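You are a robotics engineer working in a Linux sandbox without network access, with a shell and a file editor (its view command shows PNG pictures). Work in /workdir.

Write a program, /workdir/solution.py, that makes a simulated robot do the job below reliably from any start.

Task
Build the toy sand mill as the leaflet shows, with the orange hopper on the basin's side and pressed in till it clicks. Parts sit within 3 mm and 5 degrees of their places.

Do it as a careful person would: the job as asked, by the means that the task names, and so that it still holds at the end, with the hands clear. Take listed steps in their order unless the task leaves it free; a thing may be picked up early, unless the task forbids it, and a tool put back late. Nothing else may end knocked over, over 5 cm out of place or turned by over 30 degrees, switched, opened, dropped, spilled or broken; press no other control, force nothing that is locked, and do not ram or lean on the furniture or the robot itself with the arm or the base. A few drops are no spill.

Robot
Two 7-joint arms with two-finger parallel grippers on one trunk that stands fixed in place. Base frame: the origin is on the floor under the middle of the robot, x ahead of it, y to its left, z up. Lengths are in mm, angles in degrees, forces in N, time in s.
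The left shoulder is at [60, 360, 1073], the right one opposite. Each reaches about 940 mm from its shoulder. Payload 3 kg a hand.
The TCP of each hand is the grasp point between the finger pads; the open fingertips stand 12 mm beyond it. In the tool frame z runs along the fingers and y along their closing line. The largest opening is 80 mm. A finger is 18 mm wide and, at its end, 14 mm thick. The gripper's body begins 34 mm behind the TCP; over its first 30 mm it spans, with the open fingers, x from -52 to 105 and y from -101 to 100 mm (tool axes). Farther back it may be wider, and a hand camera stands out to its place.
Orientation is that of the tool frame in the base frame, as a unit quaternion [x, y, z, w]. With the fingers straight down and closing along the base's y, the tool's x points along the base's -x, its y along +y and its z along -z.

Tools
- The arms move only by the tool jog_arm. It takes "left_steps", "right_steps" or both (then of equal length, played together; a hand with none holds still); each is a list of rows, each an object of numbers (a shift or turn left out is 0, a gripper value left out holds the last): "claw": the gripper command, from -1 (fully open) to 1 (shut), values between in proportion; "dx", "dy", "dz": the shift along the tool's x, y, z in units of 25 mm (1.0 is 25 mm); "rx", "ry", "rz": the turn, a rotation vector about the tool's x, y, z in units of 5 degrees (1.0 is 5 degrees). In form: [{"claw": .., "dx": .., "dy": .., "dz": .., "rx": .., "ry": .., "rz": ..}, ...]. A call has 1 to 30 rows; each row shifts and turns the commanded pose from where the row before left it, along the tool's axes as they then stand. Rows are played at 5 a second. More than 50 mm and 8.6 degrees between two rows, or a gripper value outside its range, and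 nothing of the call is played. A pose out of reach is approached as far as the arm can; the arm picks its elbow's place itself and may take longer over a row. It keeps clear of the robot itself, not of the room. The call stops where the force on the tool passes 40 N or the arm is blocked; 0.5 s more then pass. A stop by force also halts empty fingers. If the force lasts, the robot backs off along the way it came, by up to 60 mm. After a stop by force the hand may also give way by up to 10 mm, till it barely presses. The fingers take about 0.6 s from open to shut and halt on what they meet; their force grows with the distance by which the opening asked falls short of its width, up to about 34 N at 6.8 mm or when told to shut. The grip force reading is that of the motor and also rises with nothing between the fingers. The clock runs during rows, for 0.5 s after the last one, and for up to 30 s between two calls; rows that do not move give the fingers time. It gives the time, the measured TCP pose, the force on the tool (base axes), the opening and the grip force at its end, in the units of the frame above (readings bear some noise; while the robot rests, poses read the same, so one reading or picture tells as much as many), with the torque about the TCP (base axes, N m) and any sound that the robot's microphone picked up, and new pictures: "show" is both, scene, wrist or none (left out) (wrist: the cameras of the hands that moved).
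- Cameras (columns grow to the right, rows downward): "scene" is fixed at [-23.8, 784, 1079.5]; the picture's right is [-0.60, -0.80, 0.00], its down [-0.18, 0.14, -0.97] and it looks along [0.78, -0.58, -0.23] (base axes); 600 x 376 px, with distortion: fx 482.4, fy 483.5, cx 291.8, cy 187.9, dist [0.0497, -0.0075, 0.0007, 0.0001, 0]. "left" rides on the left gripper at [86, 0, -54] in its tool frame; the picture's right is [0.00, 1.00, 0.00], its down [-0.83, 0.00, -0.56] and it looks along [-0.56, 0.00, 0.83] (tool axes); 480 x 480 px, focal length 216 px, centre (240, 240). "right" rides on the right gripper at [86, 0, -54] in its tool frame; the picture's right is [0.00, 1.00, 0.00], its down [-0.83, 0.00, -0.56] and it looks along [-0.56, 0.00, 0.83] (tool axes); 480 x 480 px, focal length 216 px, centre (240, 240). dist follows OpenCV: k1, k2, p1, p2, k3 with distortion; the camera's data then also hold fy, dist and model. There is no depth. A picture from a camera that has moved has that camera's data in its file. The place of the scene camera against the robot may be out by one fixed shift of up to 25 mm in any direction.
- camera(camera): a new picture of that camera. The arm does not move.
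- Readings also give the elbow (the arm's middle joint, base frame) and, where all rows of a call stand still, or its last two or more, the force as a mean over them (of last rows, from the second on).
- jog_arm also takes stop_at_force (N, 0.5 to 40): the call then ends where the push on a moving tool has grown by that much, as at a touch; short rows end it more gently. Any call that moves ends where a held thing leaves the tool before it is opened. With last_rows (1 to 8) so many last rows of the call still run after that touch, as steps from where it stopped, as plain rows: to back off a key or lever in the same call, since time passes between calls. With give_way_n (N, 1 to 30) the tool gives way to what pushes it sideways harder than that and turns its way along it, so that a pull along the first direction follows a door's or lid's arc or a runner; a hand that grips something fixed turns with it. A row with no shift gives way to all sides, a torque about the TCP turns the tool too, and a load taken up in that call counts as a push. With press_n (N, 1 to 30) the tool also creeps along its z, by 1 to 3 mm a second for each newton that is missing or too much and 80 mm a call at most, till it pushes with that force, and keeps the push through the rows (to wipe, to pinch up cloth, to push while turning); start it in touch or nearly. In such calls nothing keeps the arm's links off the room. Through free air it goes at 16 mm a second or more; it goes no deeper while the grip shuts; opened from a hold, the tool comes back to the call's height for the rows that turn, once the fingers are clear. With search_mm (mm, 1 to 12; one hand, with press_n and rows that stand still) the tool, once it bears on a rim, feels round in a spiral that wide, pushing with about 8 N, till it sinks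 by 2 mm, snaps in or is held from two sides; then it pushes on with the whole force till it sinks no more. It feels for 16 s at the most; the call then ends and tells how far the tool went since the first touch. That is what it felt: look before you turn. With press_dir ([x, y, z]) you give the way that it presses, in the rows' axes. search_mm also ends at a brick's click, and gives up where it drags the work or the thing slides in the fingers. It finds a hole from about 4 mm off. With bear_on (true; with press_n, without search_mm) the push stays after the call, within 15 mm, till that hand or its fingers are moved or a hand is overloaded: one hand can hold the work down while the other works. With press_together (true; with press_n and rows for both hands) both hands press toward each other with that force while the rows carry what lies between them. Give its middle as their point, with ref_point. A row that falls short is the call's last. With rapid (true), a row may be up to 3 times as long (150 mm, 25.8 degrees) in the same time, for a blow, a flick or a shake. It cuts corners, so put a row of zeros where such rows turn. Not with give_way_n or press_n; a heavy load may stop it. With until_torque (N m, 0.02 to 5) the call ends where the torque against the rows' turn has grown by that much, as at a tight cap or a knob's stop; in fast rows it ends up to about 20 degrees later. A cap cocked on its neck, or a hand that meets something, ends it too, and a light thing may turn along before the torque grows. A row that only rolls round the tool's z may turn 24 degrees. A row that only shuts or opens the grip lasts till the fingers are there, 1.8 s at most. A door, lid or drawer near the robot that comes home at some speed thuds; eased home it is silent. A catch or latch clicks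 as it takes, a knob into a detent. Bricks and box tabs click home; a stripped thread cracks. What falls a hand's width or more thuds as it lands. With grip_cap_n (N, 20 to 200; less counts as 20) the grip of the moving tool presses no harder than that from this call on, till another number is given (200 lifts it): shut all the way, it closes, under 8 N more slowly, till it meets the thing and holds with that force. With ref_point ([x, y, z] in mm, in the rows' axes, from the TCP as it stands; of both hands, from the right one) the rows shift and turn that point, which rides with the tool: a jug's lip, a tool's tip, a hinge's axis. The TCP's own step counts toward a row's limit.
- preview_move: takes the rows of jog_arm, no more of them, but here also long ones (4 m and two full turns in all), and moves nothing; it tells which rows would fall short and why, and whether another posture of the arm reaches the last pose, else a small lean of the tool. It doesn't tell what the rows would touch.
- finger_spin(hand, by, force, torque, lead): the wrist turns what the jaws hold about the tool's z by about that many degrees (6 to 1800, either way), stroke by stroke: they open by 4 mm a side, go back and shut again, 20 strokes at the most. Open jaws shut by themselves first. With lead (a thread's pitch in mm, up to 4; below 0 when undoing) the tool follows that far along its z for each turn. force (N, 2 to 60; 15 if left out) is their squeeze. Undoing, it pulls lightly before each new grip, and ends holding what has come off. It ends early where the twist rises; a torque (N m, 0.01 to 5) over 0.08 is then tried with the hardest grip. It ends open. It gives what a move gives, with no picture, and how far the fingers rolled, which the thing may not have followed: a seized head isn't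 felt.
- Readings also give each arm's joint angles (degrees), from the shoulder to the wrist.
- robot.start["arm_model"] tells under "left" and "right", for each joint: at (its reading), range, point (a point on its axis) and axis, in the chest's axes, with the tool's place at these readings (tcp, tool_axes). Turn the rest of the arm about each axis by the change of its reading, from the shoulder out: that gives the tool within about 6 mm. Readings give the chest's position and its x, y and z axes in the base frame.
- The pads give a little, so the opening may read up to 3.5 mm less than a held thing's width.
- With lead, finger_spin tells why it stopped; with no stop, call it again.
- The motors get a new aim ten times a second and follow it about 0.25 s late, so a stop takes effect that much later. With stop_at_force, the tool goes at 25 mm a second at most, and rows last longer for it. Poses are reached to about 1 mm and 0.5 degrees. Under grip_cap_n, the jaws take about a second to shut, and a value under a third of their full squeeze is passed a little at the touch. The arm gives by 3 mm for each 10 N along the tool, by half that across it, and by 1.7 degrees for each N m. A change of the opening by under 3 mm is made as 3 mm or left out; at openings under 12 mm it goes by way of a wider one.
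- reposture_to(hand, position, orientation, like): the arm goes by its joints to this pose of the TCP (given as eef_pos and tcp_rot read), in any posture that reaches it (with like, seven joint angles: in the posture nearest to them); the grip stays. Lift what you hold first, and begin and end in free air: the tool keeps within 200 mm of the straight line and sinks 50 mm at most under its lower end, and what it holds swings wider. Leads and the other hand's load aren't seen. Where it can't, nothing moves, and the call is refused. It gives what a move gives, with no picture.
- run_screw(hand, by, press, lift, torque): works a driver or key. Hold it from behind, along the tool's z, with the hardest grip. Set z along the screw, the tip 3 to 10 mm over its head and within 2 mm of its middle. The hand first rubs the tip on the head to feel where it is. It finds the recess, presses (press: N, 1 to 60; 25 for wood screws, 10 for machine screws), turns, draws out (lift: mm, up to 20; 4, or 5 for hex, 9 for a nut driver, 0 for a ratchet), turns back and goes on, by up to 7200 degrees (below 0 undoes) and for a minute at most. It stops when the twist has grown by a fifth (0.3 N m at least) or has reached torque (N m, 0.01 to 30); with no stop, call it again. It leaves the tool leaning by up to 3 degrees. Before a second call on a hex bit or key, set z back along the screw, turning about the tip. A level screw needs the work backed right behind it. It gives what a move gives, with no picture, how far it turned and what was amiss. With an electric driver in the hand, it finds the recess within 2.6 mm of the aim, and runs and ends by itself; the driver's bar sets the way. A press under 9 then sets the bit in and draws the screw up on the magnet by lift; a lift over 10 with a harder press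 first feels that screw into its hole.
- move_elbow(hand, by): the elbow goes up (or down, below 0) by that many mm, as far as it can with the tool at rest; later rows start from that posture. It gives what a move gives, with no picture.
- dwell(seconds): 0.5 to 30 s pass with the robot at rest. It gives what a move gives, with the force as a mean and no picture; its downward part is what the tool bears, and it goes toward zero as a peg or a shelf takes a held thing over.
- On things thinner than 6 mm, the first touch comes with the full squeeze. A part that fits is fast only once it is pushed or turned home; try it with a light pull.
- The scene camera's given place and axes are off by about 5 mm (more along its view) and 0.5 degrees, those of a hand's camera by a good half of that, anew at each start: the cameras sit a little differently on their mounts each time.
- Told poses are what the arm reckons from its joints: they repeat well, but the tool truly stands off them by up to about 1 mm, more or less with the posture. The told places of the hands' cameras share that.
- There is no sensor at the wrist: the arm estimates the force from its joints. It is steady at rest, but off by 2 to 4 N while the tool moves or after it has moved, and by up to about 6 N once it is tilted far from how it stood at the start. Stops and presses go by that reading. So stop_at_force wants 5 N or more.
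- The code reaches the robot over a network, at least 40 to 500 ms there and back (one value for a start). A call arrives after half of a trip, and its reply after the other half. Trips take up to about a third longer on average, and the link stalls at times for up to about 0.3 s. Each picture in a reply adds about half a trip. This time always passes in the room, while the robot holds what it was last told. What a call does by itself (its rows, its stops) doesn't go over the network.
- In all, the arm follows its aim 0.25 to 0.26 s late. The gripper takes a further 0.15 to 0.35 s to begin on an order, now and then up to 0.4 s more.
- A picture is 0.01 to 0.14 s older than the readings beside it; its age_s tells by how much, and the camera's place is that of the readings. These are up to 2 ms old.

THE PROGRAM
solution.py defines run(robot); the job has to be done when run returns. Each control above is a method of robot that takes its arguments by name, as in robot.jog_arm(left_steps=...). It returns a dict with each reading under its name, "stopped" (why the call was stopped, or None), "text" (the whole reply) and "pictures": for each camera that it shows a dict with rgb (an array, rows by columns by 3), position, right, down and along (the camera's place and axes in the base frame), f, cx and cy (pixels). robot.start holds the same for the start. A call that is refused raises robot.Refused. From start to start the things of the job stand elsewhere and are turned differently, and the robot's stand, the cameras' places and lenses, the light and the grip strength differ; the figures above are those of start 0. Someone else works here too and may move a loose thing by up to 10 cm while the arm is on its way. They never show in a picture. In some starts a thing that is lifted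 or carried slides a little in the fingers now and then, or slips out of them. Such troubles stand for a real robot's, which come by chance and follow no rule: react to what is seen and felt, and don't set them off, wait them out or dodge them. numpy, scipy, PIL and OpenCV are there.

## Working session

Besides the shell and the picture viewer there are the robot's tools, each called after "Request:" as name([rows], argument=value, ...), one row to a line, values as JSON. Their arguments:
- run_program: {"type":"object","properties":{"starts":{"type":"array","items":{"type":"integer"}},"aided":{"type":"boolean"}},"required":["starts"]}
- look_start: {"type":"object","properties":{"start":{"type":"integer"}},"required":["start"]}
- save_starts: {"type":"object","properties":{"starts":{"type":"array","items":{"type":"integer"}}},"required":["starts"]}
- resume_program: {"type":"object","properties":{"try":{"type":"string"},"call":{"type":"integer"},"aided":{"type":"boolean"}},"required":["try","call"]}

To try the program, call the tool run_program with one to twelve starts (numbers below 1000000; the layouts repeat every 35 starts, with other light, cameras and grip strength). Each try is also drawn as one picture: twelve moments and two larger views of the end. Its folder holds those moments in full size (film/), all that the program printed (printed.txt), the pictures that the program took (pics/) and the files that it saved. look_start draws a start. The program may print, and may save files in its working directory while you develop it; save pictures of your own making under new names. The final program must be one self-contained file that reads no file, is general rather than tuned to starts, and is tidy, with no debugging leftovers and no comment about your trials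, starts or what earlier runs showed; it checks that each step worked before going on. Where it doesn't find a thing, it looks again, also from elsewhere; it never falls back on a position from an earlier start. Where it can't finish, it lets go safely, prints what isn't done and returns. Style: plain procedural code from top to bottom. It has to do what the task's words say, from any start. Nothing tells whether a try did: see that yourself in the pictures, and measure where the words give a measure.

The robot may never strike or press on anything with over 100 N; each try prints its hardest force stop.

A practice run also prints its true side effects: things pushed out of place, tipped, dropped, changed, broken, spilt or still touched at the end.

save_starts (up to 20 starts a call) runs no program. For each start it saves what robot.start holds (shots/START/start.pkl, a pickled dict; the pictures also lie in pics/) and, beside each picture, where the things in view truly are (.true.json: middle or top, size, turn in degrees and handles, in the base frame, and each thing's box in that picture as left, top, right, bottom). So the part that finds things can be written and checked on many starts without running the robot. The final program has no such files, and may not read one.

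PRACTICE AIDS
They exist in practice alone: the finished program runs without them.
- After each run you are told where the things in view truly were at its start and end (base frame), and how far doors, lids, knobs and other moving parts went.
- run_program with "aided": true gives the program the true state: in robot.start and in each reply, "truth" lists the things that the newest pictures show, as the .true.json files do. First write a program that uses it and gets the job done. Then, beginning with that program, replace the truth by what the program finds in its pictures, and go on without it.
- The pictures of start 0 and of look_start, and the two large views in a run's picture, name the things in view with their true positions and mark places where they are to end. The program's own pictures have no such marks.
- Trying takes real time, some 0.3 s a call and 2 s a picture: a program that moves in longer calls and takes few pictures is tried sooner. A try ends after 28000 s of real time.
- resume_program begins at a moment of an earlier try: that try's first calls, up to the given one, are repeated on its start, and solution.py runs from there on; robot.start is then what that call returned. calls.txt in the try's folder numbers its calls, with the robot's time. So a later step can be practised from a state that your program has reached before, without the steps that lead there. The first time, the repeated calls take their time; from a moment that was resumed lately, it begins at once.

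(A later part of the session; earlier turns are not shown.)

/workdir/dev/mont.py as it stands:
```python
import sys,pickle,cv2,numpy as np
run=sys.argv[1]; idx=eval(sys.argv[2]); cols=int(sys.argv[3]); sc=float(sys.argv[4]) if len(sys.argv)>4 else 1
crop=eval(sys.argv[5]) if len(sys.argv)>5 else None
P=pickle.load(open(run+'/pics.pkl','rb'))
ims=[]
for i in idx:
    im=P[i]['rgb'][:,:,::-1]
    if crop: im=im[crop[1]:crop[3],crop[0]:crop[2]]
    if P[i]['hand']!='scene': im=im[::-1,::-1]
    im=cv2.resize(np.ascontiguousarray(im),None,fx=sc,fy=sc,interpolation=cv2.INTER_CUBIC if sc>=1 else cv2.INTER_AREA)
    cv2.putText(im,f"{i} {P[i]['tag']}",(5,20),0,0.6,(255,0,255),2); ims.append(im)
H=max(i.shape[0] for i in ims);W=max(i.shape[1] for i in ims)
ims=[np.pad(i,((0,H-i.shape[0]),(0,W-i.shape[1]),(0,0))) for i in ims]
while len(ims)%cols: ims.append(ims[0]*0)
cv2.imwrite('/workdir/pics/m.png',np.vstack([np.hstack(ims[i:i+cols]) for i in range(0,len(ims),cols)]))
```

Request:
run_program(starts=[4,6,11], aided=true)

```text
start 4: the program ran to its end; ended at 211 s after 158 calls; force stops 0; side effects: none; picture: runs/006_start4/film.png
truly, at the start (base frame, mm): yellow mill base middle [552.0, 130.0, 753.0], turned 76.0 degrees; blue side frame middle [461.0, 365.0, 776.0], turned -110.0 degrees; blue side frame middle [670.0, 264.0, 776.0], turned 15.0 degrees; red paddle wheel middle [634.0, 524.0, 774.0], turned 135.0 degrees; green side frame middle [563.0, -227.0, 788.0], turned -67.0 degrees; green side frame middle [814.0, 16.0, 788.0], turned -92.0 degrees; red paddle wheel middle [683.0, -29.0, 774.0], turned -41.0 degrees; white bridge middle [743.0, 103.0, 766.0], turned 23.0 degrees; purple strainer middle [514.0, -93.0, 757.0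], turned 135.0 degrees; pink flag middle [526.0, 306.0, 783.0], turned -81.0 degrees; orange hopper middle [739.0, -132.0, 767.0], turned 80.0 degrees; tennis ball middle [835.0, -292.0, 777.0], turned 94.0 degrees; black trinket dish middle [835.0, -292.0, 750.0], turned -86.0 degrees
truly, at the end (base frame, mm): yellow mill base middle [552.0, 130.0, 753.0], turned 76.0 degrees; blue side frame middle [461.0, 365.0, 776.0], turned -110.0 degrees; blue side frame middle [670.0, 264.0, 776.0], turned 15.0 degrees; red paddle wheel middle [634.0, 524.0, 774.0], turned 135.0 degrees; green side frame middle [563.0, -227.0, 788.0], turned -67.0 degrees; green side frame middle [814.0, 16.0, 788.0], turned -92.0 degrees; red paddle wheel middle [683.0, -29.0, 774.0], turned -41.0 degrees; white bridge middle [743.0, 103.0, 766.0], turned 23.0 degrees; purple strainer middle [514.0, -93.0, 757.0], turned 135.0 degrees; pink flag middle [526.0, 306.0, 783.0], turned -81.0 degrees; orange hopper middle [739.0, -132.0, 767.0], turned 80.0 degrees
76. -250.  880.] err [-0.2  1.   0.5] [-0.06 -0.23 -0.01] F [1.2, 2.3, 3.1] w 80.0 [113.9, 39.6, -82.0, 153.9, 125.4, 26.6, -90.4] None
pic 36 green 14
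right t 160.7 to [ 476. -250.  880.] err [ 0.2 -0.7 -0.4] [ 0.14 -0.06  0.04] F [0.1, 0.3, 2.4] w 80.0 [113.5, 39.7, -82.0, 154.0, 125.2, 27.1, -90.5] None
pic 37 green 14
right t 164.7 to [ 523.  -169.5  880. ] err [-0.   0.3 -0.7] [-0.25  0.39 -0.35] F [0.9, 2.7, 1.3] w 80.0 [113.2, 68.7, -78.2, 134.8, 56.5, 45.6, 52.4] None
pic 38 green -55
right t 168.3 to [ 601.7 -216.8  865. ] err [ 0.1 -0.4  1.1] [ 0.24 -0.08  0.36] F [-1.5, 2.3, 0.0] w 80.0 [75.8, 41.8, -62.8, 121.6, 51.6, 49.5, -34.0] None
pic 39 green 14
right t 172.0 to [ 556.7 -296.7  880. ] err [-0.8  0.   0.4] [-0.06 -0.01 -0.1 ] F [0.3, 1.3, 1.9] w 80.0 [51.6, 18.8, -51.2, 134.5, 63.8, 50.9, -132.5] None
pic 40 green 84
right t 176.3 to [ 543.1 -228.7  865. ] err [ 0.4  0.3 -0.4] [-0.34 -0.13  0.23] F [1.0, 2.2, -0.2] w 80.0 [64.2, 19.1, -46.7, 136.4, 25.2, 32.9, -187.5] None
pic 41 green 184
right t 180.9 to [ 543.1 -228.7  905. ] err [-0.1  0.2 -0.1] [ 0.14 -0.18 -0.02] F [-0.6, 1.1, -0.7] w 80.0 [90.0, 27.7, -73.8, 134.8, 40.0, 44.1, -87.5] None
right t 183.5 to [ 400. -450. 1100.] err [1.  0.4 0.3] [0.34 0.11 0.11] F [-0.6, 3.0, 1.5] w 80.0 [109.7, 53.6, -135.5, 146.2, 35.1, 80.2, -47.1] None
left t 186.7 to [547.5 499.3 880. ] err [-0.9  0.7 -1.1] [-0.13  0.2   0.05] F [2.2, -0.2, -1.5] w 80.0 [-5.3, 15.4, -7.4, 128.3, 164.7, -1.7, -160.7] None
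pic 42 red 15
left t 189.3 to [547.5 499.3 880. ] err [ 0.8 -0.4  1.4] [-0.13  0.2   0.05] F [2.1, -0.1, -2.5] w 80.0 [-5.1, 15.3, -7.4, 128.0, 164.7, -2.2, -160.5] None
pic 43 red 15
left t 194.8 to [629.1 454.2 880. ] err [-0.7  0.1 -0.3] [0.1  0.12 0.14] F [1.3, 0.4, -0.7] w 80.0 [69.9, 70.9, -76.2, 120.9, 54.3, 47.6, 53.1] None
pic 44 red 85
left t 198.5 to [672.5 535.  865. ] err [-0.4  0.   0.6] [-0.1  -0.13 -0.07] F [0.6, 0.5, -0.4] w 80.0 [34.2, 49.9, -57.7, 104.5, 51.2, 56.1, -30.1] None
pic 45 red 15
left t 202.2 to [592.9 580.7 880. ] err [ 0.2 -0.1  0.6] [ 0.36  0.12 -0.32] F [1.3, -0.5, -0.1] w 80.0 [12.5, 28.8, -43.7, 119.6, 64.8, 56.1, -127.9] None
pic 46 red -54
left t 206.6 to [616.  515.2 865. ] err [ 0.2 -0.9 -0.1] [ 0.31  0.19 -0.07] F [0.1, 0.8, 0.0] w 80.0 [24.5, 29.3, -40.4, 120.2, 28.9, 40.4, -188.9] None
pic 47 red -154
left t 211.1 to [616.  515.2 905. ] err [ 0.4 -0.3 -0.1] [-0.26 -0.02  0.26] F [1.2, -0.5, -1.0] w 80.0 [43.3, 36.2, -62.4, 118.6, 42.4, 51.2, -87.3] None

start 6: the program ran to its end; ended at 222 s after 157 calls; force stops 0; side effects: none; picture: runs/006_start6/film.png
truly, at the start (base frame, mm): yellow mill base middle [580.0, 29.0, 750.0], turned -178.0 degrees; blue side frame middle [455.0, -117.0, 773.0], turned -105.0 degrees; blue side frame middle [615.0, 341.0, 773.0], turned 5.0 degrees; red paddle wheel middle [484.0, 269.0, 771.0], turned 157.0 degrees; green side frame middle [519.0, -164.0, 785.0], turned -137.0 degrees; green side frame middle [801.0, 153.0, 785.0], turned 62.0 degrees; red paddle wheel middle [482.0, -312.0, 771.0], turned 50.0 degrees; white bridge middle [628.0, 182.0, 763.0], turned -18.0 degrees; purple strainer middle [750.0, 40.0, 754.0], turned 125.0 degrees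; pink flag middle [720.0, 198.0, 780.0], turned -70.0 degrees; orange hopper middle [593.0, -382.0, 764.0], turned -31.0 degrees; tennis ball middle [756.0, -263.0, 774.0], turned 127.0 degrees; black trinket dish middle [756.0, -263.0, 747.0], turned -53.0 degrees
truly, at the end (base frame, mm): yellow mill base middle [580.0, 29.0, 750.0], turned -178.0 degrees; blue side frame middle [455.0, -117.0, 773.0], turned -105.0 degrees; blue side frame middle [615.0, 341.0, 773.0], turned 5.0 degrees; red paddle wheel middle [484.0, 269.0, 771.0], turned 157.0 degrees; green side frame middle [519.0, -164.0, 785.0], turned -137.0 degrees; green side frame middle [801.0, 153.0, 785.0], turned 62.0 degrees; red paddle wheel middle [482.0, -312.0, 771.0], turned 50.0 degrees; white bridge middle [628.0, 182.0, 763.0], turned -18.0 degrees; purple strainer middle [750.0, 40.0, 754.0], turned 125.0 degrees; pink flag middle [720.0, 198.0, 780.0], turned -70.0 degrees; orange hopper middle [593.0, -382.0, 764.0], turned -31.0 degrees; tennis ball middle [756.0, -263.0, 774.0], turned 127.0 degrees; black trinket dish middle [756.0, -263.0, 747.0], turned -53.0 degrees
1.7] w 79.9 [123.8, 13.0, -89.1, 147.1, 23.5, 34.7, -76.5] None
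right t 174.6 to [ 436.2 -199.3  877. ] err [-0.9 -0.1  0.2] [-0.28  0.14 -0.09] F [1.9, -2.1, -5.5] w 79.9 [163.8, -9.1, -137.2, 170.4, 13.1, -32.8, -12.1] None
pic 36 green 23
right t 176.7 to [ 436.2 -199.3  877. ] err [0.5 0.1 0. ] [0.04 0.21 0.01] F [0.5, -1.2, -3.4] w 79.9 [162.8, -9.3, -136.9, 170.3, 11.9, -32.7, -11.6] None
pic 37 green 23
right t 179.0 to [ 471.2 -112.9  877. ] err [-30.8 -76.3   1.5] [-0.71 -4.25 62.23] F [1.9, -2.3, -3.9] w 79.9 [164.8, -11.4, -129.8, 166.7, 33.9, -32.6, -18.2] None
pic 38 green -46
right t 181.5 to [ 555.8 -148.3  862. ] err [-87.9 -32.   12.5] [  9.13 -24.45  -5.67] F [1.8, -1.5, -2.3] w 79.9 [164.7, -13.8, -125.9, 152.4, 71.7, -19.9, -56.8] None
pic 39 green 23
right t 185.4 to [ 522.8 -233.9  877. ] err [ 0.2 -0.6 -0.2] [ 0.02 -0.08  0.3 ] F [1.5, 3.1, -1.9] w 79.9 [117.7, -26.2, -111.4, 143.1, 12.7, 26.9, -100.8] None
pic 40 green 93
right t 189.9 to [ 499.5 -168.5  862. ] err [ 0.8 -0.7  0. ] [ 0.11  0.01 -0.03] F [1.4, -2.2, -2.6] w 79.9 [139.9, -22.4, -120.1, 139.6, -35.8, 34.0, -144.4] None
pic 41 green 193
right t 194.6 to [ 499.5 -168.5  902. ] err [ 0.2 -0.2 -0.9] [ 0.01  0.16 -0.09] F [-0.5, 1.1, -2.3] w 79.9 [141.7, -10.3, -119.5, 140.8, -15.6, 35.2, -48.3] None
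right t 197.5 to [ 392.6 -322.2  877. ] err [ 1.4 -0.4  1.1] [-0.37 -0.48  0.12] F [3.1, -0.9, -3.5] w 79.9 [133.0, 21.2, -109.3, 164.5, 147.1, 13.3, -123.8] None
pic 42 red 6
right t 199.6 to [ 392.6 -322.2  877. ] err [-0.9 -0.  -0.5] [ 0.28  0.03 -0.15] F [2.5, -2.0, -3.5] w 79.9 [133.6, 20.8, -109.8, 164.8, 146.7, 13.4, -123.1] None
pic 43 red 6
right t 204.6 to [ 450.8 -249.3  877. ] err [-0.1 -0.7 -0.2] [-0.15  0.09 -0.13] F [-0.6, 0.3, -3.0] w 79.9 [122.1, 64.5, -80.5, 151.5, 57.9, 42.0, 54.4] None
pic 44 red -63
right t 208.5 to [ 521.7 -307.5  862. ] err [0.1 0.1 0.3] [-0.11 -0.12 -0.07] F [0.2, 1.1, -3.5] w 79.9 [82.8, 31.3, -71.5, 140.8, 50.1, 39.8, -34.8] None
pic 45 red 6
right t 212.4 to [ 465.6 -380.1  877. ] err [ 0.2  0.2 -0.2] [-0.14 -0.09  0.11] F [1.5, 1.7, -2.6] w 79.9 [60.2, 1.2, -69.6, 152.1, 54.7, 39.1, -133.0] None
pic 46 red 76
right t 217.0 to [ 462.  -310.8  862. ] err [-1.   0.1  0.4] [0.12 0.23 0.3 ] F [2.0, -1.6, -2.5] w 79.9 [70.7, 1.7, -63.0, 155.4, 4.0, 24.1, -172.7] None
pic 47 red 176
right t 221.7 to [ 462.  -310.8  902. ] err [ 0.4 -0.3 -0.8] [-0.16  0.03  0.  ] F [-0.5, 1.7, -2.5] w 79.9 [55.9, -8.9, -51.1, 154.7, -13.5, 31.7, -49.8] None

start 11: the program ran to its end; ended at 207 s after 137 calls; force stops 0; side effects: none; picture: runs/006_start11/film.png
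truly, at the start (base frame, mm): yellow mill base middle [535.0, 166.0, 743.0], turned 90.0 degrees; blue side frame middle [487.0, 307.0, 766.0], turned 1.0 degrees; blue side frame middle [678.0, 182.0, 766.0], turned -96.0 degrees; red paddle wheel middle [513.0, 517.0, 764.0], turned 42.0 degrees; green side frame middle [508.0, 10.0, 778.0], turned -136.0 degrees; green side frame middle [629.0, 291.0, 778.0], turned 159.0 degrees; red paddle wheel middle [626.0, -136.0, 764.0], turned -171.0 degrees; white bridge middle [676.0, 575.0, 756.0], turned -122.0 degrees; purple strainer middle [770.0, 215.0, 747.0], turned 1.0 degrees; pink flag middle [708.0, 471.0, 773.0], turned 128.0 degrees; orange hopper middle [525.0, -121.0, 757.0], turned 151.0 degrees; tennis ball middle [778.0, 18.0, 767.0], turned 63.0 degrees; black trinket dish middle [778.0, 18.0, 740.0], turned -117.0 degrees
truly, at the end (base frame, mm): yellow mill base middle [535.0, 166.0, 743.0], turned 90.0 degrees; blue side frame middle [487.0, 307.0, 766.0], turned 1.0 degrees; blue side frame middle [678.0, 182.0, 766.0], turned -96.0 degrees; red paddle wheel middle [513.0, 517.0, 764.0], turned 42.0 degrees; green side frame middle [508.0, 10.0, 778.0], turned -136.0 degrees; green side frame middle [629.0, 291.0, 778.0], turned 159.0 degrees; red paddle wheel middle [626.0, -136.0, 764.0], turned -171.0 degrees; white bridge middle [676.0, 575.0, 756.0], turned -122.0 degrees; purple strainer middle [770.0, 215.0, 747.0], turned 1.0 degrees; pink flag middle [708.0, 471.0, 773.0], turned 128.0 degrees; orange hopper middle [525.0, -121.0, 757.0], turned 151.0 degrees
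o [467. 306. 895.] err [ 0.4  0.1 -0.1] [ 0.1  -0.06  0.08] F [0.3, 0.2, -1.3] w 80.0 [67.9, -8.3, -62.7, 153.9, -14.8, 30.7, -48.7] None
left t 150.0 to [437.1  65.4 870. ] err [-1.   0.5  0.1] [ 0.08  0.1  -0.2 ] F [0.2, 0.1, -2.2] w 80.0 [105.6, 22.0, -57.1, 140.8, 132.6, 11.1, -112.7] None
pic 30 green -37
left t 153.2 to [437.1  65.4 870. ] err [ 0.3 -1.2 -0.1] [ 0.08  0.1  -0.2 ] F [0.8, -0.6, -2.3] w 80.0 [105.3, 22.2, -56.8, 140.5, 132.3, 11.1, -112.2] None
pic 31 green -37
left t 158.4 to [448.6 -27.1 870. ] err [0.8 0.3 0.4] [-0.26 -0.14  0.51] F [0.6, 0.1, -2.9] w 80.0 [127.7, 69.9, -75.5, 126.2, 55.9, 45.3, 53.0] None
pic 32 green 32
left t 162.7 to [539.5 -14.6 855. ] err [-0.1  0.   0.8] [ 0.33  0.25 -0.28] F [1.3, -1.2, -0.2] w 80.0 [90.7, 47.1, -57.6, 110.7, 50.9, 52.8, -31.5] None
pic 33 green -37
left t 167.0 to [529.6  76.6 870. ] err [-1.2 -0.2  0.4] [ 0.   -0.21 -0.06] F [1.0, -2.2, -1.5] w 80.0 [67.8, 26.1, -44.4, 125.4, 66.0, 53.6, -131.1] None
pic 34 green -107
left t 171.9 to [490.3  19.4 855. ] err [-0.5 -0.2 -0.2] [ 0.14  0.08 -0.49] F [1.7, -0.9, -1.2] w 80.0 [79.9, 26.6, -40.5, 126.2, 29.1, 36.8, -190.0] None
pic 35 green -207
left t 177.0 to [490.3  19.4 895. ] err [-0.2 -0.2  0.2] [-0.17 -0.15 -0.03] F [1.5, -2.6, -1.3] w 80.0 [101.8, 34.3, -64.8, 124.9, 43.6, 47.9, -88.9] None
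left t 180.9 to [428.  487.5 870. ] err [0.7 1.1 0. ] [-0.23  0.15 -0.1 ] F [0.1, -0.1, -1.4] w 80.0 [84.0, 30.2, -85.3, 158.1, 134.0, 21.0, -103.9] None
pic 36 red 19
left t 183.4 to [428.  487.5 870. ] err [ 0.5 -0.9  0. ] [ 0.1  -0.05  0.11] F [0.0, 0.9, -3.1] w 80.0 [84.5, 30.9, -85.2, 158.2, 135.0, 21.0, -104.0] None
pic 37 red 19
left t 188.4 to [511.9 447.  870. ] err [-0.8  0.2  0.1] [-0.   -0.15  0.17] F [-1.1, -0.3, -1.6] w 80.0 [85.7, 66.8, -77.6, 142.4, 58.6, 42.4, 52.4] None
pic 38 red 89
left t 192.7 to [550.8 530.1 855. ] err [-0.2  0.1  0.8] [-0.02  0.11 -0.12] F [0.7, -1.9, 0.0] w 80.0 [47.6, 39.6, -65.4, 129.6, 53.6, 46.0, -36.0] None
pic 39 red 19
left t 197.0 to [468.8 571.3 870. ] err [ 0.5  0.3 -0.7] [ 0.08  0.04 -0.12] F [0.8, -1.2, -1.8] w 80.0 [22.8, 15.8, -56.5, 141.2, 65.0, 48.5, -136.4] None
pic 40 red -50
left t 202.0 to [495.5 507.3 855. ] err [0.7 0.1 0.6] [-0.14  0.08 -0.15] F [0.4, -0.5, -1.9] w 80.0 [35.6, 15.1, -50.9, 144.1, 25.3, 28.8, -187.9] None
pic 41 red -150
left t 207.1 to [495.5 507.3 895. ] err [ 0.5  0.  -0.6] [ 0.13 -0.29 -0.08] F [0.1, -2.6, -0.6] w 80.0 [65.5, 25.3, -80.6, 142.8, 40.7, 40.0, -88.4] None
```

```bash
cd /workdir; python3 - <<'E'
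import pickle,numpy as np
np.set_printoptions(suppress=True,precision=3,linewidth=200)
from scipy.spatial.transform import Rotation as Rot
a=np.radians(34.2); M=np.array([[0,1,0],[-np.cos(a),0,-np.sin(a)],[-np.sin(a),0,np.cos(a)]]).T
for r in ['006_start4','006_start6','006_start11']:
  P=pickle.load(open(f'runs/{r}/pics.pkl','rb'))
  for h in('left','right'):
    X=[]
    for p in P:
        if p['hand']!=h: continue
        t,R=p['tcp']; C=np.c_[p['right'],p['down'],p['along']]
        X.append(np.r_[R.T@(p['position']-t),Rot.from_matrix(R.T@C@M.T).as_rotvec(degrees=True)])
    print(r,h,len(X),np.mean(X,0),np.std(X,0))
E
python3 dev/mont.py runs/006_start11 "[0,2,6,9,12,15,18,20]" 4 1 "(0,0,480,400)"
```

```text
006_start4 left 30 [ 86.022  -1.041 -54.019  -0.03    0.018  -0.063] [0.147 0.18  0.156 0.073 0.074 0.041]
006_start4 right 18 [ 86.04    0.962 -54.128  -0.046   0.028  -0.052] [0.159 0.178 0.185 0.087 0.07  0.053]
006_start6 left 24 [ 86.005  -1.015 -54.014  -0.008  -0.017   0.026] [0.178 0.173 0.159 0.043 0.048 0.05 ]
006_start6 right 24 [ 86.095   0.909 -54.101  -0.007  -0.016   0.011] [0.156 0.119 0.107 0.044 0.04  0.047]
006_start11 left 36 [ 85.944  -1.05  -54.002  -0.004   0.043   0.015] [0.13  0.158 0.153 0.065 0.086 0.05 ]
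006_start11 right 6 [ 86.021   0.961 -54.161  -0.054   0.047   0.05 ] [0.144 0.109 0.141 0.094 0.058 0.046]
```

View /workdir/pics/m.png

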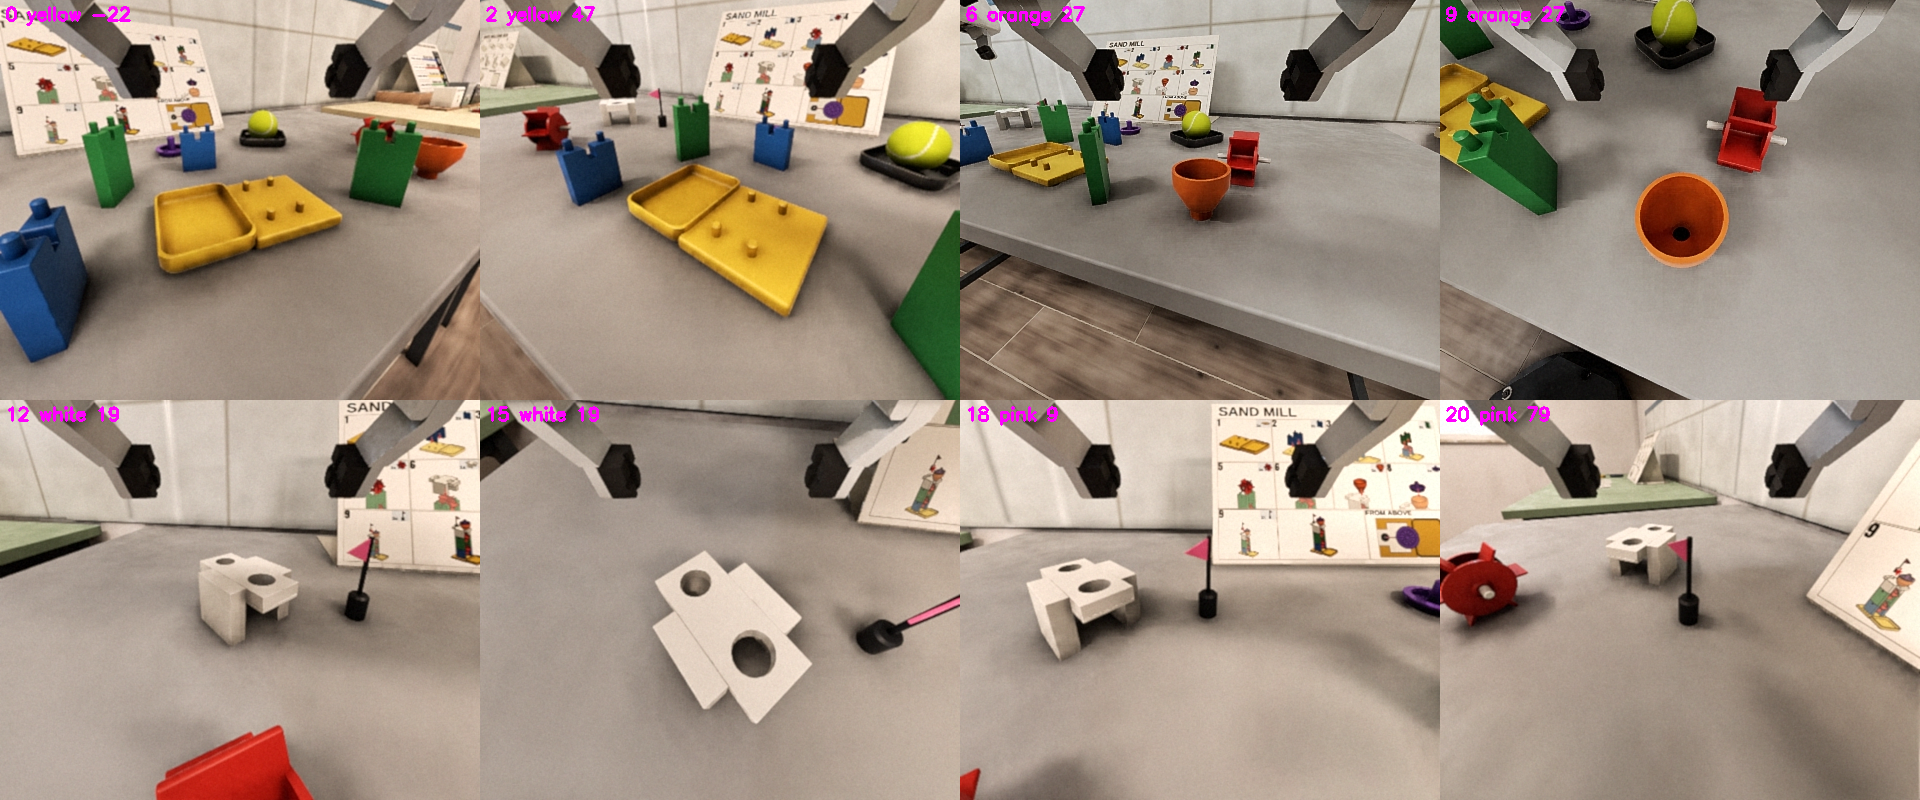

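```bash
cd /workdir; python3 - <<'E'
import pickle,numpy as np,json,cv2,collections
np.set_printoptions(suppress=True,precision=2,linewidth=200)
H0={'yellow':45,'blue':215,'red':2,'green':130,'purple':275,'pink':340,'orange':18,'tennis':62}
D=collections.defaultdict(list)
W=[]
for s in list(range(38))+[70,71]:
    st=pickle.load(open(f'shots/{s}/start.pkl','rb'))
    for h in('left','right'):
        p=st['pictures'][h]; im=p['rgb'].astype('f4')
        T=json.load(open(f'shots/{s}/pics/000_{h}.true.json'))['things']
        px=np.concatenate([im[max(t['box'][1]-12,0):t['box'][1],t['box'][0]:t['box'][2]].reshape(-1,3) for t in T if 'box' in t])
        tab=np.median(px,0); body=np.median(im[430:].reshape(-1,3),0)
        W.append(np.r_[tab/tab.mean(),tab.mean(),body/body.mean(),body.mean(),(tab/body/(tab/body).mean()),np.std(im[440:470,200:280,1]-cv2.GaussianBlur(im,(0,0),3)[440:470,200:280,1])])
        hsv=cv2.cvtColor(cv2.GaussianBlur(im/(tab/tab.mean()),(0,0),.7).astype('f4'),cv2.COLOR_RGB2HSV)
        for t in T:
            n=t['name'].split()[0]
            if 'box' not in t or n not in H0: continue
            b=t['box']; q=hsv[b[1]:b[3],b[0]:b[2]].reshape(-1,3).copy()
            q[:,0]=(q[:,0]-H0[n]+180)%360-180+H0[n]
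            q=q[(abs(q[:,0]-H0[n])<25)&(q[:,1]>.35)]
            if len(q)>15: D[n].append(np.percentile(q,[15,50,85],axis=0).T.ravel())
print(np.percentile(W,[0,10,50,90,100],axis=0))
for n,v in D.items(): print(n,len(v)); print(np.percentile(v,[3,50,97],axis=0))
E
```

```text
[[  1.     0.98   0.8   89.33   0.98   0.98   0.84 141.     1.     0.99   0.93   0.75]
 [  1.02   0.99   0.88 111.93   1.01   0.99   0.91 155.63   1.     1.     0.95   0.94]
 [  1.08   1.     0.92 129.     1.05   1.     0.95 179.83   1.02   1.     0.97   1.89]
 [  1.12   1.02   0.98 149.52   1.09   1.01   0.99 210.9    1.04   1.01   0.99   5.64]
 [  1.2    1.03   1.   180.     1.16   1.02   1.01 245.     1.06   1.02   1.01  12.27]]
yellow 75
[[ 39.48  42.71  45.48   0.63   0.71   0.75  85.61 143.73 167.67]
 [ 41.59  46.51  49.84   0.69   0.75   0.81 129.3  186.54 200.76]
 [ 45.88  51.18  52.86   0.72   0.79   0.87 181.07 226.51 236.2 ]]
blue 109
[[213.93 215.21 216.94   0.48   0.67   0.79  38.73  56.47  71.77]
 [215.76 216.85 218.87   0.59   0.77   0.83  77.35 107.15 127.94]
 [217.18 218.48 221.61   0.73   0.87   0.92 119.28 155.91 179.07]]
red 99
[[  0.16   1.68   2.82   0.57   0.76   0.9   40.57  80.88 117.11]
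 [  1.07   2.65   3.44   0.64   0.85   0.95  77.46 123.31 157.6 ]
 [  2.13   3.33   4.43   0.73   0.89   0.97 110.41 168.19 199.24]]
green 137
[[119.02 124.77 128.7    0.43   0.54   0.64  30.47  49.01  56.03]
 [127.57 130.76 132.58   0.56   0.65   0.69  58.83  81.9   93.59]
 [132.45 134.38 136.27   0.65   0.73   0.78  91.76 121.44 143.45]]
purple 68
[[258.55 263.07 265.1    0.43   0.53   0.73  11.04  39.4   71.1 ]
 [263.7  266.03 267.44   0.51   0.63   0.83  38.95  76.35 124.13]
 [266.78 268.62 271.88   0.55   0.7    0.89  72.98 130.42 166.06]]
pink 38
[[325.43 326.87 334.23   0.36   0.39   0.43  32.63 100.57 131.1 ]
 [334.08 337.99 341.17   0.4    0.49   0.54  85.88 162.04 173.74]
 [343.49 345.51 353.92   0.44   0.57   0.62 139.75 205.52 219.46]]
orange 70
[[  4.09  12.01  16.82   0.51   0.79   0.91  33.05  59.88 101.12]
 [ 10.53  16.    19.71   0.62   0.9    0.97  66.86 106.6  158.06]
 [ 16.85  19.09  23.49   0.71   0.96   0.99 112.29 149.81 211.65]]
tennis 46
[[ 64.18  65.38  67.28   0.51   0.73   0.78  29.35  98.72 133.2 ]
 [ 66.22  67.11  68.95   0.57   0.79   0.84  72.82 173.43 195.51]
 [ 67.71  69.14  71.79   0.66   0.84   0.91 117.87 217.57 242.57]]
```

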